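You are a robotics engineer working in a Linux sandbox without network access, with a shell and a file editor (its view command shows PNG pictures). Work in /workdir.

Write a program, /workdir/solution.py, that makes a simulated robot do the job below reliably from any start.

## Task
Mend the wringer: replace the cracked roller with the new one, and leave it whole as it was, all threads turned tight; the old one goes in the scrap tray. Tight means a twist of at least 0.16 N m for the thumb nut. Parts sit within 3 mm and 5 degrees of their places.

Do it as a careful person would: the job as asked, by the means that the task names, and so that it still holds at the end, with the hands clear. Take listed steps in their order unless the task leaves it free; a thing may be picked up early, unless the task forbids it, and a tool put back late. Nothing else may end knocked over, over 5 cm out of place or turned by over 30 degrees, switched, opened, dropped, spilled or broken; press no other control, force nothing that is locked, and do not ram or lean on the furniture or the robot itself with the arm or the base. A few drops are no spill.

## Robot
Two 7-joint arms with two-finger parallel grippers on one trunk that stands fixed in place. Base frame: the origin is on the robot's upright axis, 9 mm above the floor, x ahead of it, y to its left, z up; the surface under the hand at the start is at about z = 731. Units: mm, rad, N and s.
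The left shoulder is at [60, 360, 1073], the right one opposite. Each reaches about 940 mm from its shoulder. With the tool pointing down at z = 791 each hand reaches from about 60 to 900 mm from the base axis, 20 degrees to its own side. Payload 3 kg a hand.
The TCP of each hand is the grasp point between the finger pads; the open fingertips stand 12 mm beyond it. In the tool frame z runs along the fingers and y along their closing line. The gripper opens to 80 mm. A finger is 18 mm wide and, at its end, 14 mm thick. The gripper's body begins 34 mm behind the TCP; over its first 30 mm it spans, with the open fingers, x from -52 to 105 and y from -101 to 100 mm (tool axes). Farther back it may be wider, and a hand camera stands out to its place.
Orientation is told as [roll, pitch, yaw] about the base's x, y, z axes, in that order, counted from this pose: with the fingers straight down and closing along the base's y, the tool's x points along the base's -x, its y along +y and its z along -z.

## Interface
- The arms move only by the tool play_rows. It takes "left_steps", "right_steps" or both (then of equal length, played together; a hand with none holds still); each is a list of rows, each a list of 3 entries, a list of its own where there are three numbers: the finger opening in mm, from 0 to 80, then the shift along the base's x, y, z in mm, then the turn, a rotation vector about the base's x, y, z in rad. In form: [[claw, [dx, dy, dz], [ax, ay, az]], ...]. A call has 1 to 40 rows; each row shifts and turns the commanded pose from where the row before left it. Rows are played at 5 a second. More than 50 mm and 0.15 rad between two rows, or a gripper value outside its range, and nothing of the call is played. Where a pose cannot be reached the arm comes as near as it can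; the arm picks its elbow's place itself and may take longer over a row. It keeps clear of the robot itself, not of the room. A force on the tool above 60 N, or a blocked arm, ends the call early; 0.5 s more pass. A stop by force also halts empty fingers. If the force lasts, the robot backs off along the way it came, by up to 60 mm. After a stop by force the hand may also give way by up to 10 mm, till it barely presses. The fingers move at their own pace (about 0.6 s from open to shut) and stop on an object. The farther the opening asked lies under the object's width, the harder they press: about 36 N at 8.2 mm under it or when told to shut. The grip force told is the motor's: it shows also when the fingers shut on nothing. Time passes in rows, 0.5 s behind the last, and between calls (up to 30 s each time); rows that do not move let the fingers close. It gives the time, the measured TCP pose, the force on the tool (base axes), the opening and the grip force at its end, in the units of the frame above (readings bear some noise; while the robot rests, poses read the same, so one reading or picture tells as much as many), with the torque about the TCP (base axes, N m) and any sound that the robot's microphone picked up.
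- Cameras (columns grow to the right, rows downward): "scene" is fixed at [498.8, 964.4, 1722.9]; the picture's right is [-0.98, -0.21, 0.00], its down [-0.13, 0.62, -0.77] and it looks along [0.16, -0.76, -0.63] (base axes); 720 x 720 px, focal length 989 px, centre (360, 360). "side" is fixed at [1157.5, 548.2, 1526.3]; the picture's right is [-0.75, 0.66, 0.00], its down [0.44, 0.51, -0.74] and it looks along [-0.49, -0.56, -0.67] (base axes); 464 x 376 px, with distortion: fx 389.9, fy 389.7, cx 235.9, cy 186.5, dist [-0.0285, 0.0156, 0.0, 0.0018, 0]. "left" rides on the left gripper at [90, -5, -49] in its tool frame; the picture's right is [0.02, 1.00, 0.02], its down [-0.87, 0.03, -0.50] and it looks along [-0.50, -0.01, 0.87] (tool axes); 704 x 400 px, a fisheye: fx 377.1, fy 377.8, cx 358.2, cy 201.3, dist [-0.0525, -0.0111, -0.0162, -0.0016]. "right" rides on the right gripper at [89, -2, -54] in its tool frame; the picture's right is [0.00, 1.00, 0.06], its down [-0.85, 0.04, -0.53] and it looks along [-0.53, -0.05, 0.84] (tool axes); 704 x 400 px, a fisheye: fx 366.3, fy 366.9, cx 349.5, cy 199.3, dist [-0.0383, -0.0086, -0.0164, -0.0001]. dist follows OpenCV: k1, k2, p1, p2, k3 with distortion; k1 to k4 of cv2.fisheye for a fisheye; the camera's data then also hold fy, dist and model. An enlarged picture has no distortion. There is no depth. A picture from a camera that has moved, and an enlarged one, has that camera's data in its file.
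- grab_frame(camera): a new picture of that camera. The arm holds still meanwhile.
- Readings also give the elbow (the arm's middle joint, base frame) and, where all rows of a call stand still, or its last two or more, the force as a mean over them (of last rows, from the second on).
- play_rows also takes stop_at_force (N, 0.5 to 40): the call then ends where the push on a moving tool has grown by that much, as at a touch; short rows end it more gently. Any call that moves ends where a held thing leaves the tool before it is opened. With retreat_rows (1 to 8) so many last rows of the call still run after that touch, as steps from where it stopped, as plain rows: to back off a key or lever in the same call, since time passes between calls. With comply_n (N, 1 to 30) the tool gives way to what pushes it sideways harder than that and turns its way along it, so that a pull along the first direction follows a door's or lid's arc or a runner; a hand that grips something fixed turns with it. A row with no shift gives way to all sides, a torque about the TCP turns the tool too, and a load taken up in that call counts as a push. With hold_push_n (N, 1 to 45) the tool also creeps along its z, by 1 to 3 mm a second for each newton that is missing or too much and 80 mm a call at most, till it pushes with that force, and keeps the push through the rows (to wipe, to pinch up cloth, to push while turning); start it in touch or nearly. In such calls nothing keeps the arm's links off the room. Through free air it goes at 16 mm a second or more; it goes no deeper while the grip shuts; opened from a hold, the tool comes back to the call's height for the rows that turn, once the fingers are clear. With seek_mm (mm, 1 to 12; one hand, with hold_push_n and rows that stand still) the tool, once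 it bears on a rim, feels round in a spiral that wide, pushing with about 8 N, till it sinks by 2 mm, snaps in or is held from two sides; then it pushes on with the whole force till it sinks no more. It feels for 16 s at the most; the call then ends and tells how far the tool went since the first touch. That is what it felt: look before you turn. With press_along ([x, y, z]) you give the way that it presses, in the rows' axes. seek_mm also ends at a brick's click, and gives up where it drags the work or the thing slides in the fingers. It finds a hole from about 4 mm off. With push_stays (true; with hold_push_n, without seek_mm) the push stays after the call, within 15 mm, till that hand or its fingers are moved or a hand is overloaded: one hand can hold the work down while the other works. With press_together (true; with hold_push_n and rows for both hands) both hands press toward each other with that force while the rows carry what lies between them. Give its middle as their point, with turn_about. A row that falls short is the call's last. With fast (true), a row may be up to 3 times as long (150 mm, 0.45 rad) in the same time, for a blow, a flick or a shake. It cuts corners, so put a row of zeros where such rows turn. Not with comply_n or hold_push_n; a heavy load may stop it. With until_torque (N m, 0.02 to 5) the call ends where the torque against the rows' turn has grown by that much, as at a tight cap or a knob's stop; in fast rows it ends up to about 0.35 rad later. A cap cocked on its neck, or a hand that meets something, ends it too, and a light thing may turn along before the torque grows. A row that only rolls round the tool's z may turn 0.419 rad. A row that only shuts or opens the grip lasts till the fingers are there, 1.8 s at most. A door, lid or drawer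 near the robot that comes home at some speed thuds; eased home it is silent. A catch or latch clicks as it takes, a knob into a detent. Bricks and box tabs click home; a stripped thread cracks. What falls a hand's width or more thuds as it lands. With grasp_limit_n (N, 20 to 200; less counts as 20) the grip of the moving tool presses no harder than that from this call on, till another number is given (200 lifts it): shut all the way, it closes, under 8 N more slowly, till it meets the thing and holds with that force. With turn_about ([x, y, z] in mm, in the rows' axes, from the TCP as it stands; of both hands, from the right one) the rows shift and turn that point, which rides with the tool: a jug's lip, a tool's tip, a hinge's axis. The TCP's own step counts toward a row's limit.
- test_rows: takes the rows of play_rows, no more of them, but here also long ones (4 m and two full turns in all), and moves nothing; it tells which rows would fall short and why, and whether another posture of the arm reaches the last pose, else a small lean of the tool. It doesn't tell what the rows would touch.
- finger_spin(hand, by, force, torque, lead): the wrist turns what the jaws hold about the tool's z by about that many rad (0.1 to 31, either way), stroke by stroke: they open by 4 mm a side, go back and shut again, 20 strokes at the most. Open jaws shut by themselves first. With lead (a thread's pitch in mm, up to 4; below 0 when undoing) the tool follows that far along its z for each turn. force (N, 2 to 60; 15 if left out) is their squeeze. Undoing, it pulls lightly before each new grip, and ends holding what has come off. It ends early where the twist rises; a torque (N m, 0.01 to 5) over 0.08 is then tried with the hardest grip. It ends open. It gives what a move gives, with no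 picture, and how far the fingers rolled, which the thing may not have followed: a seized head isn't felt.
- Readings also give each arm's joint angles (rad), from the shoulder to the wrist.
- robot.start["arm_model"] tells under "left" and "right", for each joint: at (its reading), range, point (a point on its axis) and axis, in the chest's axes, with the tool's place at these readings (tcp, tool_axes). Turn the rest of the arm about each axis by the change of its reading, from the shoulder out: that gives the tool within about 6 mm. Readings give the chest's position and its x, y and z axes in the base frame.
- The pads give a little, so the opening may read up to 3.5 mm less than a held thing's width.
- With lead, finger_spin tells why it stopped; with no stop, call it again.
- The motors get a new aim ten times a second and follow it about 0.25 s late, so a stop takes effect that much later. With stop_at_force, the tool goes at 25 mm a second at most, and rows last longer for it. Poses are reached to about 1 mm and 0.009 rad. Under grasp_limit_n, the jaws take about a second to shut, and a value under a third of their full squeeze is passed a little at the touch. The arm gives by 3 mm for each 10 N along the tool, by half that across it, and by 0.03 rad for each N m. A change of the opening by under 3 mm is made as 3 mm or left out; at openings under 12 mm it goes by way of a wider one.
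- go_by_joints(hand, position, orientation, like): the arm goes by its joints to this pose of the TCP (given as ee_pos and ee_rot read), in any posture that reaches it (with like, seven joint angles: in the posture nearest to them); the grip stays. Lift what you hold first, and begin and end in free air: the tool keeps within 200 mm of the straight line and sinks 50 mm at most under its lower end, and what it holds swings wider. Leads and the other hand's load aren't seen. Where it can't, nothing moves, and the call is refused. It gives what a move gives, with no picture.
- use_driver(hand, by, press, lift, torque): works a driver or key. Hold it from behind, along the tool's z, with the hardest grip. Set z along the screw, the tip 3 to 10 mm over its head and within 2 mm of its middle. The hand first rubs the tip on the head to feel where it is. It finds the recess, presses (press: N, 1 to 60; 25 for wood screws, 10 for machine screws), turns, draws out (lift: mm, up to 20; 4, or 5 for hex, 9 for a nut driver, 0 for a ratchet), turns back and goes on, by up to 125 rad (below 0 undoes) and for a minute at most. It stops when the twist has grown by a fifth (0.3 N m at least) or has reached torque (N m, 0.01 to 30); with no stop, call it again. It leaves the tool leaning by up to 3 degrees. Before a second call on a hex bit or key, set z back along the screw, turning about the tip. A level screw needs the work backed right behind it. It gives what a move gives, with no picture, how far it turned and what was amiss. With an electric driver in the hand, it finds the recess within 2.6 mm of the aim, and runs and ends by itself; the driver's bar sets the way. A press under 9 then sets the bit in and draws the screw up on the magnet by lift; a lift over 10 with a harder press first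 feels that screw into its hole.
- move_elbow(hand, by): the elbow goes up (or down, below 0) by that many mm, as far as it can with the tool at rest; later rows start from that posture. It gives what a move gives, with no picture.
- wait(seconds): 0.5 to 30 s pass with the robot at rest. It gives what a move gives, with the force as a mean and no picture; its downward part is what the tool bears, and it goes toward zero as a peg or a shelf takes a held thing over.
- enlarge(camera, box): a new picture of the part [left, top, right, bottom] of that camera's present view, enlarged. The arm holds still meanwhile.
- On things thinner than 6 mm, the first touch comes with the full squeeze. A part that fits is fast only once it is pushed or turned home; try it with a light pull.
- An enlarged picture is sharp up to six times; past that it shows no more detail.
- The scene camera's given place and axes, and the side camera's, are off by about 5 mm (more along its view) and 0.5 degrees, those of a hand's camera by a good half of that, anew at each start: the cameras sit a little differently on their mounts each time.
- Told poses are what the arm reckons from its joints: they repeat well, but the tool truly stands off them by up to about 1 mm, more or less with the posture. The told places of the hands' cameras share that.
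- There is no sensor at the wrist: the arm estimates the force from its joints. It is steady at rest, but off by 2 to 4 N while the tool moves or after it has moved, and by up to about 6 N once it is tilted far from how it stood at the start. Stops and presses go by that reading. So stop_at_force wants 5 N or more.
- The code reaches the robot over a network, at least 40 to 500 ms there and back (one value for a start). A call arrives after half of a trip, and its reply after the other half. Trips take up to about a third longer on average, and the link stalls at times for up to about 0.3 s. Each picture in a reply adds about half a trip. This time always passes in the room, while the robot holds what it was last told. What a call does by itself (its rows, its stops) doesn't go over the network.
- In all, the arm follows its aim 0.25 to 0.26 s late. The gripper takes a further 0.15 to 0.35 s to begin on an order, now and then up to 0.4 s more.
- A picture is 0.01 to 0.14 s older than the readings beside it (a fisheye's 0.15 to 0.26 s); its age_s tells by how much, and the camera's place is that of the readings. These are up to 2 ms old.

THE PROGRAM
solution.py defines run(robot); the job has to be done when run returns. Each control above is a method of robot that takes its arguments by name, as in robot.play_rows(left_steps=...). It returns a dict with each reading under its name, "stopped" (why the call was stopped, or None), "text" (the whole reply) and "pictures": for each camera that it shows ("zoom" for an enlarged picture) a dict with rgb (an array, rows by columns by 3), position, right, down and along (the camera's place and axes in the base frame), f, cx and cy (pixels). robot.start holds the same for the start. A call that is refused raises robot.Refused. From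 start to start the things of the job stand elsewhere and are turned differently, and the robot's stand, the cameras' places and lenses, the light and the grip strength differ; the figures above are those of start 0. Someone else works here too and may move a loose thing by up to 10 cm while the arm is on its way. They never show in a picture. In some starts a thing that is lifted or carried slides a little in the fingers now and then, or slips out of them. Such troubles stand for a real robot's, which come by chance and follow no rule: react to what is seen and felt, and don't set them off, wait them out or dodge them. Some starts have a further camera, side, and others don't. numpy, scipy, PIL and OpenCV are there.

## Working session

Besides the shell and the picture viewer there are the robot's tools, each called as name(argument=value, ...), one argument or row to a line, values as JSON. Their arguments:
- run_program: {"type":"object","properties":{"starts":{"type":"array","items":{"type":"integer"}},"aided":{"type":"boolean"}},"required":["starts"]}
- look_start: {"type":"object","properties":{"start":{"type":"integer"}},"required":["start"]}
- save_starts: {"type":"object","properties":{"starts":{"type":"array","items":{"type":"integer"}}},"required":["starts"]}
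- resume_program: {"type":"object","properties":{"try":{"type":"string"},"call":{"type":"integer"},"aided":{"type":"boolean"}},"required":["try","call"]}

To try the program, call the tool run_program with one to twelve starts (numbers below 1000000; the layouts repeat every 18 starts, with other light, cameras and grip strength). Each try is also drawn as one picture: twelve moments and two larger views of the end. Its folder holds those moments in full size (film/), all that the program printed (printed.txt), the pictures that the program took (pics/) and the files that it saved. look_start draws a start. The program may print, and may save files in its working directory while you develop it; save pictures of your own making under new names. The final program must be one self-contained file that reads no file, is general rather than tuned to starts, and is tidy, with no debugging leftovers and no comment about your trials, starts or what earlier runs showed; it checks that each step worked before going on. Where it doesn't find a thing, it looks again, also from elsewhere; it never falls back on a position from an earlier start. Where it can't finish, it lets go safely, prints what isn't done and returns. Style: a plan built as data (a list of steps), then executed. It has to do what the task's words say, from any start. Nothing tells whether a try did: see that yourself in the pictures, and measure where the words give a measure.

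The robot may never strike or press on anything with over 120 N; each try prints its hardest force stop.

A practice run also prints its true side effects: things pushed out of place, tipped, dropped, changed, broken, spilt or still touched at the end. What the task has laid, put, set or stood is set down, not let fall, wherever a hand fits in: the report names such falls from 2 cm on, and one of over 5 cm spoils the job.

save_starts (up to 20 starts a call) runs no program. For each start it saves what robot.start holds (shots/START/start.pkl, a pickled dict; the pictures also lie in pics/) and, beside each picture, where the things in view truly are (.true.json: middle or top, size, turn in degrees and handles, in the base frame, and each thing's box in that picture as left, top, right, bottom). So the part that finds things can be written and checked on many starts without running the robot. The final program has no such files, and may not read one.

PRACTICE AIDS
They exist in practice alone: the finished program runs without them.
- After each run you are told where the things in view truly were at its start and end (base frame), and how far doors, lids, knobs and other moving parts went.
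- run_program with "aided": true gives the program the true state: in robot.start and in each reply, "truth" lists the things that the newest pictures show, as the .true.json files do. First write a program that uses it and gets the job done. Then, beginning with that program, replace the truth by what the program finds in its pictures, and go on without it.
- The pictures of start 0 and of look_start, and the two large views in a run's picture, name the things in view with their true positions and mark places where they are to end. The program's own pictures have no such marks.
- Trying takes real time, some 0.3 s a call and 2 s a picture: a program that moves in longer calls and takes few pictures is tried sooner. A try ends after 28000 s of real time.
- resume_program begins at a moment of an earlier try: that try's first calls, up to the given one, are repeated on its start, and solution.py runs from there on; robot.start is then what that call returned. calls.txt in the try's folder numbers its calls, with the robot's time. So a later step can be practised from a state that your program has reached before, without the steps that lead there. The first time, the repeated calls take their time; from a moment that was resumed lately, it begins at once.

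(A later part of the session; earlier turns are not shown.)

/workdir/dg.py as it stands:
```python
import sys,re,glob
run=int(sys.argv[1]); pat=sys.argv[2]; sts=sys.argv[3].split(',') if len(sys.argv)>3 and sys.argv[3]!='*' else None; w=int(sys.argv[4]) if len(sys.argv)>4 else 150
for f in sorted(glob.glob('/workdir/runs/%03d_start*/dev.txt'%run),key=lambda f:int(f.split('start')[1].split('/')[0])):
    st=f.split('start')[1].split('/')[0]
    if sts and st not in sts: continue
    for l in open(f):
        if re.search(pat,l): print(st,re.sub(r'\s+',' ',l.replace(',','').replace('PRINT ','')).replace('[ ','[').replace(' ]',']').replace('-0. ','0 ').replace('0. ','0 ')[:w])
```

```bash
cd /workdir; cat src/d_arm.py src/e_things.py
```

```text
# ---------------------------------------------------------------- the arms
# A hand's axes: the fingers point along -z and close along y; the camera sits on the side of -x.

FINGERTIP = 12.3
REACH = 695.0
WRIST_RANGE = 2.6


def hand_blocks(opening):
    """Opposite corners of the gripper's body, the camera, the wrist and the fingers."""
    jaw = opening / 2 + 14
    return [([-40, -101, 34], [52, 101, 120]), ([-107, -45, 34], [-40, 45, 120]),
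            ([-92, -92, 120], [92, 92, 300]), ([-9, -jaw, -FINGERTIP], [9, jaw, 34])]


def clashes(hand, opening, points, margin):
    """How many of the points the hand would meet in this pose."""
    local = apply(inv(hand), points)
    return sum(((local > np.subtract(low, margin)) & (local < np.add(high, margin))).all(1).sum()
               for low, high in hand_blocks(opening))


def lowest(hand, opening):
    """The height of the hand's lowest corner."""
    return min(apply(hand, box(*np.transpose(block)))[:, 2].min() for block in hand_blocks(opening))


def centred(pose):
    """A part's pose in the hand, as flat fingers hold it: in the middle between them, and square to them."""
    return shift(pose[0, 3], 0, pose[2, 3]) @ turn(y=np.arctan2(-pose[2, 0], pose[0, 0]))


class Arm:
    def __init__(self, robot, name):
        self.robot, self.name = robot, name
        self.side = 1 if name == "left" else -1
        self.shoulder = np.add(robot.start["chest position"], [60, 360 * self.side, 0])
        self.home = shift(*self.shoulder) @ shift(340, 110 * self.side, 10)
        self.note(robot.start)
        self.aim = self.pose
        self.opening = 80.0
        self.load_width = None
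        self.steady = True
        self.lens = robot.start["pictures"][name]
        self.mount = inv(self.pose) @ camera_pose(self.lens)
        self.correction = np.eye(4)
        self.cast = None

    def note(self, reply):
        self.pose = from_angles([*reply[f"{self.name}_ee_pos"], *reply[f"{self.name}_ee_rot"]])
        self.width = reply[f"{self.name}_grip_width"]
        self.twist = reply[f"{self.name}_torque"][2]

    def stretch(self, pose):
        """How far the wrist is from the shoulder in this pose."""
        wrist = apply(pose, 207 * UP) - self.shoulder
        along = wrist @ pose[:3, 2]
        return np.hypot(norm(wrist - along * pose[:3, 2]) - 88, along)

    def bearing(self, point):
        return np.arctan2(point[1] - self.shoulder[1], point[0] - self.shoulder[0])

    def middle_yaw(self, point):
        """The hand's yaw at this point when the last joint is in the middle of its range."""
        return self.bearing(point) - self.side * np.pi / 4

    def wound(self, pose):
        return abs(wrap(heading(pose) - self.middle_yaw(place(pose))))

    def strain(self, pose):
        """0 for an easy pose, about 1 at the end of the arm's range, and more beyond it."""
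        return max(0, self.stretch(pose) - REACH) / 15 + max(0, self.wound(pose) - WRIST_RANGE) / 0.2

    def effort(self, pose):
        return self.strain(pose) + self.stretch(pose) / 2000 + self.wound(pose) / 10

    def drawn_in(self, pose):
        """The pose, moved toward the shoulder as far as it is out of reach."""
        back = max(0, self.stretch(pose) - REACH - 5)
        return shift(*apply(turn(z=self.bearing(place(pose))), -back * X)) @ pose

    def angles(self, pose):
        roll, pitch, yaw = Rotation.from_matrix(pose[:3, :3]).as_euler("xyz")
        middle = self.middle_yaw(place(pose))
        return np.r_[place(pose), roll, pitch, middle + wrap(yaw - middle)]

    def path(self, targets, pace):
        poses, last = [], self.angles(self.aim)
        for end in map(self.angles, targets):
            count = int(max(norm(end[:3] - last[:3]) / pace, np.abs(end[3:] - last[3:]).sum() / 0.145)) + 1
            poses += [from_angles(values) for values in np.linspace(last, end, count + 1)[1:]]
            last = end
        return poses

    def play(self, poses, **options):
        """Play one row for each pose. Tells whether all of them were played."""
        for first in range(0, len(poses), 40):
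            rows = []
            for pose in poses[first:first + 40]:
                step, self.aim = gap(self.aim, pose), pose
                rows.append([float(self.opening), step[:3].tolist(), step[3:].tolist()])
            reply = self.robot.play_rows(**{f"{self.name}_steps": rows}, **options)
            self.note(reply)
            self.steady = False
            if reply["stopped"]:
                self.aim = self.pose
                self.pause()
            self.check_load()
            if reply["stopped"]:
                return False
        return True

    def check_load(self):
        if self.load_width and self.width < self.load_width - 5:
            self.load_width = None
            raise Lost("it slipped out of the fingers")

    def pause(self):
        if not self.steady:
            self.note(self.robot.wait(seconds=0.5))
            self.steady = True

    def move(self, *targets, pace=45.0):
        """Go through free air, and see to it that the hand arrives."""
        for _ in range(3):
            if not self.play(self.path(targets, pace)):
                raise Trouble(f"the {self.name} hand was stopped on its way")
            if self.in_step():
                return
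            targets = targets[-1:]
        if norm(place(self.pose) - place(targets[-1])) > 4:
            raise Trouble(f"the {self.name} hand cannot reach {place(targets[-1]).round()}")

    def in_step(self):
        """Whether the free hand stands where it was sent. If not, go on from where it stands."""
        miss = gap(self.aim, self.pose)
        if norm(miss[:3]) < 1.6 and norm(miss[3:]) < 0.016:
            return True
        self.pause()
        self.aim = self.pose
        return False

    def travel(self, target, level):
        """Go up to the level, across, and down to the target."""
        above = [self.drawn_in(at_height(pose, max(level, pose[2, 3]))) for pose in (self.aim, target)]
        self.move(*above, target)

    def feel(self, *targets, force=8.0, pace=5.0):
        """Move till something is touched. Tells whether something was."""
        return not self.play(self.path(targets, pace), stop_at_force=force)

    def lower(self, target, start, force=7.0):
        """Come down from start mm over the target till it bears, making up for the arm's sideways lag."""
        self.move(raised(target, start + 2), pace=12)
        lag = gap(self.pose, self.aim) * [1, 1, 0, 1, 1, 1]
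        target = nudged(target, lag)
        stops = [raised(target, z) for z in (start, min(start, 4), 2, 0.5, -1, -3, -5, -8)]
        return self.feel(*stops, force=force, pace=4)

    def jaws(self, opening, **options):
        self.opening = opening
        self.load_width = None
        self.play([self.aim] * 2, **options)
        self.steady = True

    def screens(self):
        """What the hand hides from its own camera: the two fingers and the gripper's body."""
        inner = self.width / 2
        fingers = [np.vstack([box([-10, 10], [s * (inner - 0.5), s * (inner + 15)], [-13.3, 8]),
                              box([-12, 12], [s * (inner + 8), s * (inner + 30)], [30, 45])]) for s in (-1, 1)]
        return [apply(self.pose, corners) for corners in [*fingers, box([-33, 50], [-100, 0, 100], [33, 45])]]

    def glance(self):
        """The hand camera's whole picture."""
        self.pause()
        return View(self.robot.grab_frame(camera=self.name)["pictures"][self.name], self.correction, self.screens())

    def look(self, points):
        """A square of the hand camera's picture around the points, enlarged."""
        self.pause()
        size = np.array(self.lens["rgb"].shape[1::-1])
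        pixels = np.clip(to_pixels(self.lens, apply(inv(self.pose @ self.mount @ self.correction), points)), 0, size)
        side = int(np.clip(np.ptp(pixels, axis=0).max(), 100, size.min()))
        left, top = np.clip((pixels.min(0) + pixels.max(0) - side) / 2, 0, size - side).astype(int).tolist()
        reply = self.robot.enlarge(camera=self.name, box=[left, top, left + side, top + side])
        return View(reply["pictures"]["zoom"], self.correction, self.screens(), self.cast)


# ---------------------------------------------------------------- the things

LEVEL = freedoms([X, Y], [UP])


class Part:
    """A thing with a shape, its present pose and, if it belongs in the wringer, its seat and the hand that serves it."""

    round = False       # about its z
    end = 0.0           # how far from the middle its end is, if that is beyond the view of the hand that holds it
    entry = 0.0         # how far over its seat it first meets the wringer
    play = 1.3          # the step by which a fit that was blocked is tried again

    def __init__(self, name, shape, scale, seat=None):
        self.name, self.shape, self.scale = name, shape.scaled(scale), scale
        self.seat = self.pose = seat
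        self.seated = seat is not None
        self.width = self.shape.high[1] - self.shape.low[1]
        self.foot = -self.shape.low[2]
        self.arm = self.grasp = None
        self.handled = False

    def symmetries(self):
        """Turns that leave the part as it is, each with a cost."""
        return [(0.0, np.eye(4)), (0.0, turn(z=np.pi))]


class Nut(Part):
    round = True
    entry = 9.0

    def __init__(self, *args):
        super().__init__(*args)
        self.tight = shift(*place(self.seat))
        self.turns = self.thread = 0.0      # turns from tight: now, and where it comes off

    def symmetries(self):
        return [(0.0, turn(z=yaw)) for yaw in np.arange(16) * np.pi / 8]

    def grasps(self):
        """Poses of the hand on the part, each with a cost; leaning the hand gains reach."""
        return [(2 * lean, shift(z=NUT_TOP * self.scale + 2.5 + 5 * lean) @ turn(y=-lean)) for lean in (0, 0.35)]


class Block(Part):
    entry = 28.0

    def grasps(self):
        return [(lean, shift(z=8 * self.scale + up) @ turn(y=-lean)) for lean, up in ((0, 1), (0.15, 3.5), (0.35, 2))]


class Bar(Part):
    end = 170.0
    entry = 31.0
    play = 2.2

    def grasps(self):
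        return [(lean + along / 150, shift(-along, 0, 7.5 * self.scale + 0.5) @ turn(y=-lean))
                for lean in (0, 0.08, 0.15) for along in (0, 20, 40)]


class Roller(Part):
    end = 100.0
    entry = 43.0
    play = 2.0

    def symmetries(self):
        return [(abs(roll), turn(z=yaw) @ turn(x=roll)) for yaw in (0, np.pi) for roll in np.linspace(-0.65, 0.65, 11)]

    def grasps(self):
        return [(abs(along) / 60, shift(along, 0, 3) @ turn(y=0.08)) for along in (0, -18, 18, -36, 36)]


class Wringer:
    def __init__(self, pose, scale):
        self.pose, self.scale = pose, scale
        self.bench = pose[2, 3]
        self.top = self.bench + STUD_TOP * scale
        self.studs = self.points([ring(4, STUD_TOP, 8) + s * STUD_X * X for s in (-1, 1)])
        self.posts = [self.points([solid + s * STUD_X * X]) for s in (-1, 1)
                      for solid in (drum(4.8, POST_TOP, STUD_TOP, 0), drum(10.4, 100, POST_TOP, 0))]
        self.bulk = self.points([cloud([-182, -54, 9], [182, 54, 9]), cloud([-165, -42, 10], [165, 42, 70]),
                                 cloud([-170, -20, 70], [170, 20, 200]), cloud([-260, -65, 15], [-165, 65, 140])])

    def points(self, groups):
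        return apply(self.pose, np.vstack(groups) * self.scale)

    def at(self, x, z):
        return self.pose @ shift(x * self.scale, 0, z * self.scale)

    def parts(self):
        k = self.scale
        parts = [Bar("bar", bar_shape(), k, self.at(0, BAR_Z)), Part("tray", tray_shape(), k),
                 Roller("old roller", roller_shape(is_light_wood), k, self.at(0, ROLLER_Z)),
                 Roller("new roller", roller_shape(is_white), k, self.at(0, ROLLER_Z))]
        for hand, s in zip(HANDS, (1, -1)):
            parts += [Nut(f"{hand} nut", nut_shape(), k, self.at(s * STUD_X, NUT_Z)),
                      Block(f"{hand} block", block_shape(), k, self.at(s * BLOCK_X, BLOCK_Z))]
        return {part.name: part for part in parts}


def gauge(sights, touches, rough):
    """The wringer and the errors of the hand cameras, from sights of its two nuts and a touch on each.

    A sight is (nut, hand, the camera's told pose, the nut's place in the camera's axes at the rough scale);
    a touch is (nut, the height of its top). Nuts and hands are counted left, right.
    """
    def unpack(values):
        nuts = values[:6].reshape(2, 3)
        return nuts, norm(nuts[0] - nuts[1]) / (2 * STUD_X), [nudged(np.eye(4), e) for e in values[6:].reshape(2, 6)]

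    def misses(values):
        nuts, scale, errors = unpack(values)
        out = [values[6:] / np.tile([2.5, 2.5, 4, 0.004, 0.004, 0.004], 2)]
        for nut, hand, told, seen in sights:
            expected, ray = apply(inv(told @ errors[hand]), nuts[nut]), seen / norm(seen)
            out += [np.cross(expected, ray) / 0.3, [(expected @ ray - norm(seen) * scale / rough.scale) / 1.0]]
        return np.concatenate(out + [[(nuts[nut, 2] + NUT_TOP * scale - top) / 0.15] for nut, top in touches])

    start = np.r_[place(rough.at(STUD_X, NUT_Z)), place(rough.at(-STUD_X, NUT_Z)), np.zeros(12)]
    best = least_squares(misses, start, x_scale="jac")
    nuts, scale, errors = unpack(best.x)
    if np.abs(best.fun).max() > 8 or not 0.8 < scale < 1.15:
        raise Trouble("the measures of the nuts do not agree")
    along = nuts[0] - nuts[1]
    return Wringer(shift(*nuts.mean(0)) @ shift(z=-NUT_Z * scale) @ turn(z=np.arctan2(along[1], along[0])), scale), errors
```

```bash
cd /workdir; cat src/f_job.py
```

```text
# ---------------------------------------------------------------- the job

SURE = 0.22


class Job:
    def __init__(self, robot):
        self.robot = robot
        self.arms = [Arm(robot, name) for name in HANDS]
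        self.wringer = self.vacant = None
        self.parts = {}
        self.troubled = False
        self.load = self.held = self.seen = self.held_at_first = None

    # ------------------------------------------------------------ getting about

    def safe_level(self):
        hang = self.load.foot - self.held[2, 3] if self.load else 0
        return self.wringer.top + 22 + max(hang, 20)

    def use(self, arm):
        """Make this the working arm; the other one gets out of its way."""
        for other in self.arms:
            if other is not arm:
                self.send_home(other)
        self.arm = arm
        return arm

    def send_home(self, arm):
        if norm(place(arm.aim) - place(arm.home)) > 20:
            arm.travel(arm.home, self.safe_level() + 40)

    def go(self, target):
        self.arm.travel(target, self.safe_level())

    def overlook(self, point, distance):
        """Bring a hand's camera to look at the point from high up."""
        arm = self.use(min(self.arms, key=lambda a: norm(point - a.shoulder) - 100 * (a is self.arm)))
        facing = turn(z=arm.bearing(point))
        arm.opening = 80
        self.go(arm.drawn_in(shift(*(point - apply(facing @ arm.mount, distance * UP))) @ facing))
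        return arm

    def obstacles(self, but):
        others = [part.shape.bulk(part.pose) for part in self.parts.values()
                  if part is not but and part.pose is not None and not part.seated]
        return np.vstack([self.wringer.bulk, *others])

    # ------------------------------------------------------------ finding things

    def find_wringer(self, _, attempt):
        if attempt:
            for arm in self.arms:
                arm.move(arm.home @ shift(z=120) @ turn(z=0.4 * (attempt - 2) * arm.side) @ turn(y=-0.2))
            views = [arm.glance() for arm in self.arms]
            views.append(View(self.robot.grab_frame(camera="scene")["pictures"]["scene"]))
        else:
            views = [View(picture) for picture in self.robot.start["pictures"].values()]
        score, pose = spot_wringer(views)
        if score < 0.3:
            raise Trouble("the wringer is not to be seen")
        self.adopt(Wringer(pose, ROUGH_SCALE))
        cast = self.arm.look(apply(pose, cloud([-350, 0, 0], [350, 200, 0], 50))).cast
        sights, touches = [], []
        for number, hand in enumerate(HANDS):
            nut = self.parts[f"{hand} nut"]
            nut.arm.cast = cast
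            sights += [(number, self.arms.index(nut.arm), *sight) for sight in self.sight_nut(nut)]
            touches.append((number, self.touch_nut(nut)))
        wringer, errors = gauge(sights, touches, self.wringer)
        for arm, error in zip(self.arms, errors):
            arm.correction, arm.cast = error, cast
        self.adopt(wringer)

    def adopt(self, wringer):
        self.wringer, self.parts = wringer, wringer.parts()
        spare = self.parts["new roller"]
        spare.pose, spare.seated, spare.handled = None, False, True
        for part in self.parts.values():
            if part.seated:
                self.assign(part, part.seat)

    def assign(self, part, elsewhere):
        """Choose the hand and the grasp for the part's seat. That hand should also reach the other pose."""
        options = []
        for arm, (turn_cost, turned), (cost, grasp) in itertools.product(self.arms, part.symmetries(), part.grasps()):
            hand = part.seat @ turned @ grasp
            cost += (turn_cost + self.awkwardness(arm, hand)
                     + (elsewhere is not part.seat and arm.stretch(shift(*place(elsewhere))) > REACH + 5))
            options.append((cost, arm, part.seat @ turned, grasp))
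        _, part.arm, part.seat, part.grasp = min(options, key=lambda option: option[0])

    def awkwardness(self, arm, hand):
        """The cost of working at the wringer with the hand in this pose."""
        return arm.effort(raised(hand, 30)) + clashes(hand, 0, self.wringer.studs[self.wringer.studs[:, 2] > hand[2, 3] + 5], 0.5)

    def sight_nut(self, nut):
        """Look at the nut from five places. Gives each camera's told pose and the nut's place in its axes."""
        arm = self.use(nut.arm)
        arm.opening = 70
        low, high = self.sweep(nut)
        middle = (low + high) / 2
        sights = []
        for yaw, stand, span in ((middle, [45, 0, 95], 32), (middle, [5, 0, 55], 14), (low, [0, 0, 24], 12),
                                 (high, [0, 0, 22], 12), (middle, [0, 0, 20], 12)):
            facing = turn(z=yaw) @ shift(*-place(nut.grasp)) @ nut.grasp
            self.go(arm.drawn_in(shift(*place(nut.pose)) @ facing @ shift(*stand)))
            view = arm.look(nut.shape.bulk(nut.pose, 0.7 * span))
            pose, sure = fit(view, nut.shape, nut.pose, freedoms([X, Y, UP]), [span, span, min(span, 20)])
            if sure < (SURE if sights else SURE / 2):
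                raise Trouble(f"the {nut.name} is not to be seen")
            nut.pose = pose
            sights.append((view.told, place(inv(view.pose) @ pose)))
        nut.pose = shift(*np.mean([apply(*sight) for sight in sights[1:]], 0))
        return sights

    def touch_nut(self, nut):
        """The height of the nut's top, felt with the fingertips astride the stud."""
        arm = nut.arm
        facing = turn(z=np.mean(self.sweep(nut))) @ shift(*-place(nut.grasp)) @ nut.grasp
        tip = np.array([-9 * np.sign(nut.grasp[2, 0]), 0, -FINGERTIP])
        touching = shift(*place(nut.pose)) @ shift(z=NUT_TOP) @ facing @ shift(*-tip)
        arm.jaws(15)
        arm.move(raised(touching, 14))
        if not arm.feel(raised(touching, -14), force=6, pace=1.5):
            raise Trouble(f"the {nut.name} is not to be felt")
        top = apply(arm.pose, tip)[2]
        arm.move(raised(touching, 30))
        return top

    def survey_bench(self, _, attempt):
        """Map the bare bench, and find the tray and the new roller."""
        maps = []
        for x, name in ((-330, "tray"), (330, "new roller")):
            view = self.overlook(apply(self.wringer.pose, [x, 60, 0]), 420 + 30 * attempt).glance()
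            maps.append(np.nan_to_num(view.from_above(is_bench, self.wringer.bench)))
            if not self.spot(self.parts[name], view):
                self.find(self.parts[name])
        self.vacant = np.max(maps, 0) > 0.5
        self.assign(self.parts["old roller"], self.parts["tray"].pose)
        self.assign(self.parts["new roller"], self.parts["new roller"].pose)

    def find(self, part):
        """Look for the part where it was last, then all over the bench."""
        points = [] if part.pose is None else [place(at_height(part.pose, self.wringer.bench))]
        points += list(apply(self.wringer.pose, [[0, 110, 0], [-330, 40, 0], [330, 40, 0], [-250, -150, 0],
                                                 [250, -150, 0], [-560, 40, 0], [560, 40, 0]]))
        for point in points:
            if self.spot(part, self.overlook(point, 370).glance()):
                return
        raise Trouble(f"the {part.name} is not to be found")

    def spot(self, part, view):
        """Enlarge the places in the view that look like the part, and fit it there."""
        length, width, height = part.shape.solids[0].max(0) - part.shape.solids[0].min(0)
        for score, pose in likely_places([view], [(part.shape.tint, self.wringer.bench + height / 2, length, width)], 3):
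            pose = at_height(pose, self.wringer.bench + part.foot)
            if score < 0.2 or any(other is not part and other.pose is not None and type(other) is type(part)
                                  and norm(place(other.pose) - place(pose)) < 25 for other in self.parts.values()):
                continue
            close = self.arm.look(part.shape.bulk(pose, 18))
            pose, sure = self.fit_lying(close, part, pose, 16)
            if sure > SURE:
                part.pose, part.seated = pose, False
                return True
        return False

    def fit_lying(self, view, part, pose, span):
        """Fit a part that lies on the bench; a roller may lie higher and aslant, as on its cradle."""
        if part.round:
            return fit(view, part.shape, pose, LEVEL[:2], [span, span])
        pose, sure = fit(view, part.shape, pose, LEVEL, [span, span, min(0.8, span / part.shape.high[0])])
        if isinstance(part, Roller):
            pose, sure = fit(view, part.shape, pose, freedoms([X, Y, UP], [UP, pose[:3, 1]]), [8, 8, 10, 0.03, 0.08])
        return pose, sure

    # ------------------------------------------------------------ picking up and setting down

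    def close_on(self, part, pose, grasp):
        """Come down on the part from above and grip it."""
        arm, target = self.arm, pose @ grasp
        arm.opening = part.width + 16
        arm.move(raised(target, FINGERTIP + part.shape.high[2] - grasp[2, 3] + 10))
        if arm.feel(target, force=9):
            if arm.pose[2, 3] > target[2, 3] + 4.5:
                raise Trouble(f"the fingers met something over the {part.name}")
            arm.play([raised(arm.aim, 1)])
        arm.jaws(0, grasp_limit_n=200)
        if not -4.5 < arm.width - part.width < 2.5:
            raise Trouble(f"the fingers did not close on the {part.name}")
        self.take(part, pose)

    def take(self, part, pose):
        """Note how the freshly gripped part sits in the fingers."""
        self.arm.load_width = self.arm.width
        self.load, self.seen = part, centred(inv(self.arm.pose) @ pose)
        self.held_at_first = self.check_grip(fresh=True)

    def check_grip(self, fresh=False):
        """See how the load sits in the fingers: they centre it, but it can slide and swing between them."""
        arm, part = self.arm, self.load
        arm.pause()
        arm.check_load()
        pose = arm.pose @ self.seen
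        view = arm.look(part.shape.bulk(pose, 4))
        if isinstance(part, Block):
            view.screens += self.wringer.posts
        x, y, z = pose[:3, :3].T
        if fresh:
            ways = (freedoms([y, z], [z]), [2, 4, 0.012]) if part.end else (freedoms([x, y, z]), [5, 2, 5])
        else:
            ways = (freedoms([z], [y]), [10, 0.25]) if part.end else (freedoms([x, y, z], [y]), [9, 1.5, 9, 0.25])
        pose, sure = fit(view, part.shape, pose, *ways)
        if sure > (SURE / 2 if part.end and not fresh else SURE):
            self.seen = inv(arm.pose) @ pose
        self.held = centred(self.seen)
        return self.held

    def lift(self, by):
        if self.arm.feel(raised(self.arm.aim, by), force=20):
            raise Trouble(f"the {self.load.name} is caught")

    def let_go(self):
        arm, part = self.arm, self.load
        part.pose, self.load = arm.pose @ self.held, None
        arm.jaws(part.width + 14)
        arm.move(raised(arm.aim, 45), pace=25)

    def best_grasp(self, part, arms, grasps):
        """The cheapest way to grip a loose part: cost, arm, the part's pose as that hand sees it, and grasp."""
        obstacles = self.obstacles(part)
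        options = []
        for arm, (turn_cost, turned), (cost, grasp) in itertools.product(arms, part.symmetries(), grasps):
            hand = part.pose @ turned @ grasp
            cost += (abs(hand[2, 1]) + arm.effort(hand) + clashes(hand, part.width + 16, obstacles, 3) / 5
                     + max(0, self.wringer.bench + 2 - lowest(hand, part.width + 16)))
            options.append((cost, arm, part.pose @ turned, grasp))
        return min(options, key=lambda option: option[0])

    def fetch(self, part):
        """Pick the loose part up with the hand that serves its seat; the other hand passes it if need be."""
        fitting = [(cost + self.awkwardness(part.arm, part.seat @ grasp), grasp) for cost, grasp in part.grasps()]
        for _ in range(5):
            cost, arm, pose, grasp = self.best_grasp(part, [part.arm], fitting)
            other = self.best_grasp(part, self.arms, part.grasps())
            passing = other[0] < cost - min(fitting, key=lambda option: option[0])[0] - 1
            if passing:
                _, arm, pose, grasp = other
            self.use(arm).opening = 70
            self.go(arm.drawn_in(raised(pose @ shift(x=min(0, 55 - part.end * part.scale)) @ grasp, 50)))
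            pose, sure = self.fit_lying(arm.look(part.shape.bulk(pose, 12)), part, pose, 10)
            if sure < SURE:
                self.find(part)
                continue
            part.pose = from_angles([*place(pose), 0, -np.arcsin(pose[2, 0]), heading(pose)])
            self.close_on(part, pose, grasp)
            self.lift(20)
            if not passing:
                return
            self.put_aside()
        raise Trouble(f"the {part.name} cannot be picked up")

    def free_place(self):
        """The nearest bare place on the bench where the load can stand and the hand has room."""
        arm, part, frame = self.arm, self.load, self.wringer.pose
        local = apply(inv(frame), FLOOR_PLAN)
        known = self.obstacles(part)
        bare = self.vacant & (local[..., 1] > -70)
        bare[tuple(np.clip(np.round((known - FLOOR_PLAN[0, 0])[:, :2] / CELL), 0, np.array(bare.shape) - 1).astype(int).T)] = False
        room = CELL * cv2.distanceTransform(bare.astype(np.uint8), cv2.DIST_L2, 5)
        clutter = ~self.vacant & (np.abs(local[..., 0]) < 800) & (np.abs(local[..., 1]) < 220)
        clutter[::2] = clutter[:, ::2] = False
        obstacles = np.vstack([known, FLOOR_PLAN[clutter] + (self.wringer.bench + 10) * UP])
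        allowed = (room > 48) & (np.abs(local[..., 0]) < 560) & (local[..., 1] < 175)
        for name in ("tray", "new roller"):
            if self.parts[name] is not part and not self.parts[name].seated:
                allowed &= norm((FLOOR_PLAN - place(self.parts[name].pose))[..., :2]) > 125
        allowed[::2] = allowed[:, ::2] = False
        points = FLOOR_PLAN[allowed]
        costs = norm((points - place(part.seat))[:, :2]) - 2 * np.minimum(room[allowed], 70)
        spins = np.array([0, -1, 1, -2, 2]) * np.pi / (16 if part.end else 4)
        spine = np.linspace(-1, 1, 13)[:, None] * X * part.shape.high[0]
        for index in np.argsort((costs[:, None] + 40 * np.abs(spins)).ravel()):
            point, spin = points[index // len(spins)], spins[index % len(spins)]
            yaw = arm.bearing(point) if part.round else heading(arm.pose)
            pose = shift(*point[:2], self.wringer.bench + part.foot) @ turn(z=yaw + spin)
            hand = pose @ inv(self.held)
            cells = (apply(pose, spine) - FLOOR_PLAN[0, 0])[None, :, 1::-1] / CELL
            if (sample(room, cells).min() > 34 and arm.strain(hand) == 0 and part.arm.stretch(at_height(pose, hand[2, 3])) < REACH - 20
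                    and not clashes(hand, 50, obstacles, 8 if part.end else 2.5)):
                return pose
        raise Trouble(f"there is no room on the bench for the {part.name}")

    def set_down(self, pose, start=10):
        """Stand the load in this pose. Gives how much higher than that it came to bear."""
        self.go(raised(pose @ inv(self.held), start + 25))
        if not self.arm.lower(pose @ inv(self.check_grip()), start):
            raise Trouble(f"nothing bears the {self.load.name}")
        return (self.arm.pose @ self.held)[2, 3] - pose[2, 3]

    def put_aside(self):
        self.set_down(self.free_place())
        self.let_go()

    # ------------------------------------------------------------ the nuts

    def sweep(self, nut):
        """The yaws between which the hand turns the nut; a leaning hand reaches only part of the way round."""
        if nut.grasp[2, 0] > 0.01:
            return nut.arm.bearing(place(nut.tight)) + np.array([-1.05, 1.05])
        return nut.arm.middle_yaw(place(nut.tight)) + np.array([-2.095, 2.095])

    def on_nut(self, nut, yaw, turns):
        """The hand's pose on the nut when that is so many turns from tight."""
        return raised(nut.tight, np.clip(turns, 0, THREAD_TURNS) * THREAD_PITCH * nut.scale) @ turn(z=yaw) @ nut.grasp

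    def swing(self, nut, start, end):
        """Swing the hand round the nut from one yaw to another; shut fingers take it along."""
        count = int(abs(end - start) / (0.31 if nut.grasp[2, 0] > 0.01 else 0.42)) + 1
        after = nut.turns + (end - start) / (2 * np.pi) * (nut.arm.opening == 0)
        poses = [self.on_nut(nut, *values) for values in np.linspace([start, nut.turns], [end, after], count + 1)]
        nut.arm.play([nut.arm.aim] + poses[1:], fast=True)
        nut.turns = max(after, 0)

    def stroke(self, nut, start, end):
        """Grip the nut and turn it. Fingers that still hold it open and swing back first."""
        arm = nut.arm
        if abs(wrap(heading(arm.aim) - start)) > 0.3:
            arm.opening = nut.width + 11
            self.swing(nut, arm.angles(arm.aim)[5], start)
            if not arm.in_step():
                arm.move(self.on_nut(nut, start, nut.turns))
        arm.opening = 0
        self.swing(nut, start, end)
        if abs(arm.width - nut.width) > 4:
            raise Trouble(f"the {nut.name} is not between the fingers")

    def reach_nut(self, nut, yaw, squeeze):
        arm = self.use(nut.arm)
        arm.opening = nut.width + 14
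        self.go(raised(self.on_nut(nut, yaw, nut.turns), 25))
        arm.jaws(arm.opening, grasp_limit_n=squeeze)
        if arm.feel(self.on_nut(nut, yaw, nut.turns), force=9):
            raise Trouble(f"the fingers met something beside the {nut.name}")

    def unscrew(self, nut):
        """Turn the nut till it follows a light pull."""
        arm = nut.arm
        low, high = self.sweep(nut)
        self.reach_nut(nut, low, 200)
        while nut.turns < 2 * THREAD_TURNS:
            self.stroke(nut, low, high)
            if nut.turns > THREAD_TURNS - 2.2:
                before, aim = arm.pose, arm.aim
                arm.play([at_height(aim, before[2, 3] + 4)] * 2)
                print("PULL", nut.name, nut.turns, gap(before, arm.pose)[:3])
                if arm.pose[2, 3] > before[2, 3] + 2:
                    nut.turns = nut.thread = nut.thread or min(nut.turns, THREAD_TURNS)
                    return self.take(nut, arm.pose @ inv(nut.grasp))
                arm.play([aim])
        nut.turns = 0
        raise Trouble(f"the {nut.name} does not come off")

    def run_down(self, nut, attempt):
        """Start the nut on its stud and turn it till it is nearly home."""
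        arm = nut.arm
        low, high = self.sweep(nut)
        self.install(nut, attempt)
        nut.turns = nut.thread - 0.3
        self.reach_nut(nut, high, 28)
        while nut.turns > 0.3:
            self.stroke(nut, high, low)
        arm.jaws(nut.width + 14)
        arm.move(raised(arm.aim, 30))

    def tighten(self, nut, attempt):
        """Turn the nut till the pads ride over its corners, and measure the twist that this takes."""
        arm = nut.arm
        low, high = self.sweep(nut)
        self.reach_nut(nut, high, 200 if attempt else 28)
        for _ in range(int(3 * 2 * np.pi / (high - low))):
            self.stroke(nut, high, low + 0.55)
            readings = []
            for yaw in np.linspace(low + 0.55, low, 9)[1:]:
                arm.play([self.on_nut(nut, yaw, 0)])
                readings.append((arm.twist, arm.width))
            arm.jaws(nut.width + 11)
            twists, widths = np.transpose(readings)
            print("TW", twists, arm.twist, widths)
            if twists.max() - arm.twist > 0.22 and np.ptp(widths) > 0.35:
                arm.move(raised(arm.aim, 30))
                return
        raise Trouble(f"the {nut.name} does not get tight")

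    # ------------------------------------------------------------ the steps

    def take_out(self, part):
        """Get the part into its hand, from its seat or from the bench."""
        if not part.seated:
            return self.fetch(part)
        part.seated = not part.handled
        if isinstance(part, Nut):
            self.unscrew(part)
            seat = raised(self.arm.pose @ self.held, -4)
        else:
            self.use(part.arm).opening = part.width + 16
            self.go(raised(part.seat @ part.grasp, 50))
            self.close_on(part, part.seat, part.grasp)
            seat = self.arm.pose @ self.held
        if not part.handled:
            print("SEAT", part.name, gap(part.seat, seat))
            part.seat = seat
        part.seated, part.handled = False, True
        self.lift(part.entry + 12)

    def remove(self, part, _):
        self.take_out(part)
        self.put_aside()

    def scrap(self, part, attempt):
        tray = self.parts["tray"]
        if attempt:
            self.find(tray)
        self.take_out(part)
        poses = [(cost, raised(tray.pose, TRAY_WALL * tray.scale + part.foot) @ turned) for cost, turned in part.symmetries()]
        _, pose = min(poses, key=lambda p: p[0] + self.arm.effort(p[1] @ inv(self.held)))
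        if abs(self.set_down(pose, TRAY_HEIGHT + 8)) > 6:
            raise Trouble("the roller did not come down on the tray's floor")
        self.let_go()
        self.find(tray)
        if (np.abs(place(inv(tray.pose) @ part.pose))[:2] > [45, 35]).any():
            raise Trouble("the roller is not in the tray")

    def install(self, part, attempt):
        """Fetch the part and lower it into its seat; where it is blocked, try a little to either side."""
        self.take_out(part)
        arm = self.arm
        start = part.entry * part.scale + 4
        self.go(raised(part.seat @ inv(self.held), start + 14))
        sideways = [[0, 0], [1, 0], [-1, 0]] + [[[0, 1], [0, -1]], [[2, 0], [-2, 0]]][attempt % 2]
        for offset in part.play * np.array(sideways):
            slide = gap(self.held_at_first, self.check_grip())
            if norm(slide[:3]) > 6 or norm(slide[3:]) > 0.12:
                raise Trouble(f"the {part.name} has slid in the fingers")
            goal = part.seat @ shift(*offset)
            arm.lower(goal @ inv(self.held), start)
            miss = gap(goal, arm.pose @ self.check_grip())
            print("INS", part.name, offset, miss.round(3))
            if -6 < miss[2] < 2.8 and norm(miss[3:]) < (0.06 if part.end else 0.12):
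                self.let_go()
                part.seated = True
                return
            arm.move(at_height(arm.aim, (goal @ inv(self.held))[2, 3] + start + 14), pace=12)
        raise Trouble(f"the {part.name} does not go into its seat")

    def recover(self):
        """After trouble: set down what is held and free the hand. What fell over its seat may be back in it."""
        arm, part = self.arm, self.load
        if part and arm.load_width:
            arm.feel(raised(arm.aim, 50), force=20)
            self.put_aside()
        elif self.wringer:
            if part:
                pose, self.load = arm.pose @ self.held, None
                part.seated = norm(gap(part.seat, pose)[:2]) < 8
                part.pose = shift(*pose[:2, 3], self.wringer.bench + part.foot) @ turn(z=heading(pose))
            arm.jaws(min(80, arm.width + 14))
            arm.feel(arm.drawn_in(raised(arm.aim, 40)), force=20)

    def stand_clear(self, *_):
        for arm in sorted(self.arms, key=lambda a: a is not self.arm):
            self.send_home(arm)


PLAN = [
    (Job.find_wringer, None),
    (Job.survey_bench, None),
    (Job.remove, "left nut"),
    (Job.remove, "right nut"),
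    (Job.remove, "bar"),
    (Job.remove, "right block"),
    (Job.remove, "left block"),
    (Job.scrap, "old roller"),
    (Job.install, "new roller"),
    (Job.install, "left block"),
    (Job.install, "right block"),
    (Job.install, "bar"),
    (Job.run_down, "right nut"),
    (Job.run_down, "left nut"),
    (Job.tighten, "left nut"),
    (Job.tighten, "right nut"),
    (Job.stand_clear, None),
]
ATTEMPTS = 5


def title(step):
    action, name = step
    return f"{action.__name__.replace('_', ' ')} {name or ''}".strip()


def carry_out(job, step):
    """Try the step till it has worked. Tells whether it has."""
    action, name = step
    for attempt in range(ATTEMPTS):
        try:
            if job.troubled:
                job.recover()
            action(job, job.parts.get(name), attempt)
            job.troubled = False
            return True
        except (Trouble, job.robot.Refused) as trouble:
            job.troubled = True
            print(f"{title(step)}: {trouble}")
    return False


def run(robot):
    job = Job(robot)
    for number, step in enumerate(PLAN):
        if not carry_out(job, step):
            carry_out(job, PLAN[-1])
            print("Not done:", ", ".join(map(title, PLAN[number:-1])))
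            return
    print("The wringer is mended.")
```

```bash
cd /workdir; cat src/z_dev.py; cat ed.py; ls
```

```text
# ================= development only
import pickle as _pk, time as _tm, sys as _sys, traceback as _tb
np.set_printoptions(precision=2, suppress=True, linewidth=200)
_log = open("dev.txt", "w"); _n = [0]; _S = {}
def _L(*a):
    _print(*a, file=_log, flush=True)
_print = print
def print(*a):
    _L("PRINT", *a)
    if not str(a[0]).isupper(): _print(" ".join(map(str, a))[:90])
_fit = fit
def fit(view, shape, pose, ways, spans):
    t = _tm.process_time(); p, q = _fit(view, shape, pose, ways, spans); _n[0] += 1
    name = next((k for k, v in _S["job"].parts.items() if v.shape is shape), "?"); who = _sys._getframe(1).f_code.co_name
    g = gap(np.eye(4), inv(pose) @ p); tr = ""
    key = {"nut": "thumb nut", "block": "bearing block", "bar": "pressure bar", "old roller": "cracked roller", "new roller": "new roller"}.get(name.replace("left ", "").replace("right ", ""))
    c = apply(p, (shape.low + shape.high) / 2); T = [t_ for t_ in _S.get("truth") or [] if t_["name"] == key]
    if T:
        b = min(T, key=lambda t_: norm(np.array(t_["centre"]) - c)); tr = f"err {c - b['centre']} tilt {b.get('tilt')} yaw {b.get('yaw')}/{np.degrees(heading(p)):.0f}"
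    _L(f"FIT {_n[0]} {who} {name} q={q:.2f} d={g[:3]} {np.degrees(g[3:])} at {place(p)} {tr} {_tm.process_time() - t:.1f}s")
    lens = dict(view.lens); lens["rgb"] = cv2.imencode(".jpg", lens["rgb"], [cv2.IMWRITE_JPEG_QUALITY, 96])[1]
    _pk.dump(dict(lens=lens, corr=inv(view.told) @ view.pose, screens=view.screens, cast=view.cast, name=name, who=who, scale=_S["job"].wringer.scale, pose=pose, ways=ways, spans=spans, p=p, q=q, truth=T, hand=_S["job"].arm.pose), open(f"fit{_n[0]:03d}.pkl", "wb"))
    return p, q
class _R:
    def __init__(s, r): s.r = r; s.start = r.start; s.Refused = r.Refused; s.n = 0
    def __getattr__(s, name):
        def call(**k):
            r = getattr(s.r, name)(**k); s.n += 1
            if name in ("enlarge", "grab_frame"): _S["truth"] = r.get("truth")
            if "time" in r: _S["t"] = r["time"]
            if name == "play_rows":
                h = "left" if "left_steps" in k else "right"
                extra = [l for l in r["text"].split("\n") if not l.startswith(("left_", "right_", "chest", "time", "right joints", "left joints"))]
                _L(f" c{s.n} t{r['time']} {h[0]} {len(k[h + '_steps'])} {_sys._getframe(2).f_code.co_name}", r[h + "_ee_pos"], r[h + "_ee_rot"], "F", r[h + "_contact_force"], "Tz", r[h + "_torque"][2], "w", r[h + "_grip_width"], r[h + "_finger_force"], *[e[:170] for e in extra])
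            return r
        return call
_Job_init = Job.__init__
def _init(self, robot): _S["job"] = self; _Job_init(self, robot)
Job.__init__ = _init
_carry = carry_out
def carry_out(job, step):
    _L("STEP", title(step), "call", job.robot.n, "t", _S.get("t")); ok = _carry(job, step)
    if step[0] is Job.find_wringer and ok:
        _L("W", place(job.wringer.pose), np.degrees(heading(job.wringer.pose)), "k %.4f" % job.wringer.scale, *[gap(np.eye(4), a.correction) * [1, 1, 1, 57, 57, 57] for a in job.arms])
        for p in job.parts.values():
            if p.arm: _L("  ", p.name, p.arm.name, p.arm.angles(p.seat @ p.grasp), "%.0f" % p.arm.stretch(p.seat @ p.grasp))
    if step[0] is Job.survey_bench and ok: cv2.imwrite("vacant.png", job.vacant.astype(np.uint8) * 255)
    return ok and title(step) != _STOP
_run = run
def run(robot):
    try: _run(_R(robot))
    except Exception: _L(_tb.format_exc()); _print(_tb.format_exc()[-600:])
    _L("END", _S.get("t"))
def sub(f,a,b):
    f='/workdir/src/'+f; s=open(f).read(); assert s.count(a)==1,(f,s.count(a),a); open(f,'w').write(s.replace(a,b))
def between(f,a,b,new):
    f='/workdir/src/'+f; s=open(f).read(); assert s.count(a)==1,(f,s.count(a),a); i=s.index(a); j=s.index(b,i+1) if b else len(s); open(f,'w').write(s[:i]+new+s[j:])
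E0.pkl
bias.py
build.py
dev.py
dg.py
ed.py
exp2.py
exp3.py
exp_lib.py
fp.py
lg.py
mont.py
pics
recal.py
refit.py
runs
shots
show.py
sl.py
solution.py
src
src_011
start0
t1.py
t2.py
t3.py
t4.py
t5.py
t6.py
t7.py
t8.py
t9.py
truth.py
v
```

```bash
cd /workdir
python dg.py 012 'PRINT INS' '*' 80 | sed 's/PRINT INS //' | awk '{$1=$1};1' | grep -v '\[0. 0.\]' | head -40; echo; python dg.py 012 'PRINT [a-z]' '*' 100 | grep -v mended | head -40; ls runs/012_start4 | head -5; ls runs/012_start4/pics | head -30 | tr '\n' ' '
```

```text
0 INS new roller [0 0.] [-0.15 -0.15 -0.29 -0.01 0 -0.]
0 INS left block [0 0.] [-0.24 -0.96 2.08 0.01 0 0.]
0 INS right block [0 0.] [-0.35 0.38 20.8 -0.04 0.01 0.]
0 INS right block [1.3 0.] [0.07 -0.15 -1.45 -0.08 0.01 0.]
0 INS bar [0 0.] [0.15 0.68 -0.48 0 0 -0.]
0 INS right nut [0 0.] [0.41 -0.41 -0.66 0 0.01 0.]
0 INS left nut [0 0.] [-0.49 -0.45 -0.62 0 0 0.]
1 INS new roller [0 0.] [0.7 -0.67 33.01 -0.01 0 -0.]
1 INS new roller [2. 0.] [-0.18 0.13 -2.68 0.01 0 0.]
1 INS left block [0 0.] [0.06 -1.02 -0.98 0.06 -0.01 0.]
1 INS right block [0 0.] [0.61 -0.63 22.76 0.01 0 -0.]
1 INS right block [1.3 0.] [-0.23 -1.13 -0.87 -0.04 0 -0.]
1 INS bar [0 0.] [0.47 0.34 28.03 -0.01 0.01 -0.]
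1 INS bar [2.2 0.] [0.03 -0.06 -0.85 0 0 -0.]
1 INS right nut [0 0.] [-0.01 0.2 6.12 0 0 0.]
1 INS right nut [1.3 0.] [0.71 0.32 -1.55 0 0.01 0.]
1 INS left nut [0 0.] [-0.11 0.8 -0.54 0.01 0 0.]
3 INS new roller [0 0.] [1. 0.49 30.27 0.02 0 0.01]
3 INS new roller [0 0.] [0.11 -0.06 -0.43 0 0 0.]
3 INS left block [0 0.] [-0.29 -0.45 -1.05 0.04 0.01 0.]
3 INS right block [0 0.] [-0.31 0.37 -0.78 -0.06 0 0.]
3 INS bar [0 0.] [0.15 -0.24 -0.52 -0.01 0.01 -0.]
3 INS right nut [0 0.] [-0.44 0.39 -0.85 0 0.01 0.]
3 INS left nut [0 0.] [-0.7 -0.6 0.04 -0.01 0 -0.]
4 INS new roller [0 0.] [0.45 -0.35 -1.24 0 0 -0.]
4 INS left block [0 0.] [0.14 0.97 2.29 -0.01 0 0.]
7 INS new roller [0 0.] [0.39 -0.16 -2.13 0 0 0.]
7 INS left block [0 0.] [0.47 1.56 21.95 -0.03 0 0.]
7 INS left block [1.3 0.] [-0.64 0.58 -0.28 0.05 0.01 0.]
7 INS right block [0 0.] [-0.05 -1.37 23.37 0.03 0 -0.]
7 INS right block [1.3 0.] [0.9 -0.03 -0.26 -0.07 -0.01 0.]
7 INS bar [0 0.] [-0.4 -1.36 -0.11 -0.02 -0.01 -0.]
7 INS right nut [0 0.] [0.75 0.12 5.59 0 0.01 -0.]
7 INS right nut [1.3 0.] [0.41 0.39 -0.98 0 0.02 -0.]
7 INS left nut [0 0.] [-0.05 -0.61 5.91 0.01 0 0.]
7 INS left nut [1.3 0.] [-0.28 -0.49 -0.51 0 0 0.]
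11 INS new roller [0 0.] [-0.01 -0.32 27.35 0 0 0.]
11 INS new roller [2. 0.] [0.58 0.54 14.56 0.03 0 0.]
11 INS new roller [-2. 0.] [1.1 -0.25 14.67 0.03 0 0.01]
11 INS new roller [0 2.] [0.08 -0.22 31.48 -0.01 0 -0.01]

0 run down left nut: it slipped out of the fingers 
1 install new roller: the fingers met something over the new roller 
3 install new roller: the fingers met something over the new roller 
3 install new roller: the fingers met something over the new roller 
3 install new roller: the new roller has slid in the fingers 
4 remove left block: it slipped out of the fingers 
4 install right block: the right block cannot be picked up 
4 install right block: the right block cannot be picked up 
4 install right block: the right block cannot be picked up 
4 install right block: the right block cannot be picked up 
4 install right block: the right block cannot be picked up 
8 install new roller: there is no room on the bench for the new roller 
8 install new roller: there is no room on the bench for the new roller 
8 install new roller: there is no room on the bench for the new roller 
8 install new roller: there is no room on the bench for the new roller 
8 install new roller: there is no room on the bench for the new roller 
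8 stand clear: there is no room on the bench for the new roller 
8 stand clear: there is no room on the bench for the new roller 
8 stand clear: there is no room on the bench for the new roller 
8 stand clear: there is no room on the bench for the new roller 
8 stand clear: there is no room on the bench for the new roller 
11 scrap old roller: it slipped out of the fingers 
11 install new roller: the new roller does not go into its seat 
11 install new roller: the new roller has slid in the fingers 
11 install new roller: the new roller does not go into its seat 
11 install left block: the left block does not go into its seat 
11 install left block: it slipped out of the fingers 
11 install left block: the left block cannot be picked up 
11 install left block: the left block cannot be picked up 
11 install left block: the left block cannot be picked up 
calls.txt
dev.txt
film
film.png
fit001.pkl
000_left.json 000_left.png 000_right.json 000_right.png 000_scene.json 000_scene.png 000_side.json 000_side.png 001_zoom.json 001_zoom.png 006_zoom.json 006_zoom.png 009_zoom.json 009_zoom.png 013_zoom.json 013_zoom.png 019_zoom.json 019_zoom.png 023_zoom.json 023_zoom.png 035_zoom.json 035_zoom.png 038_zoom.json 038_zoom.png 042_zoom.json 042_zoom.png 046_zoom.json 046_zoom.png 052_zoom.json 052_zoom.png 
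```

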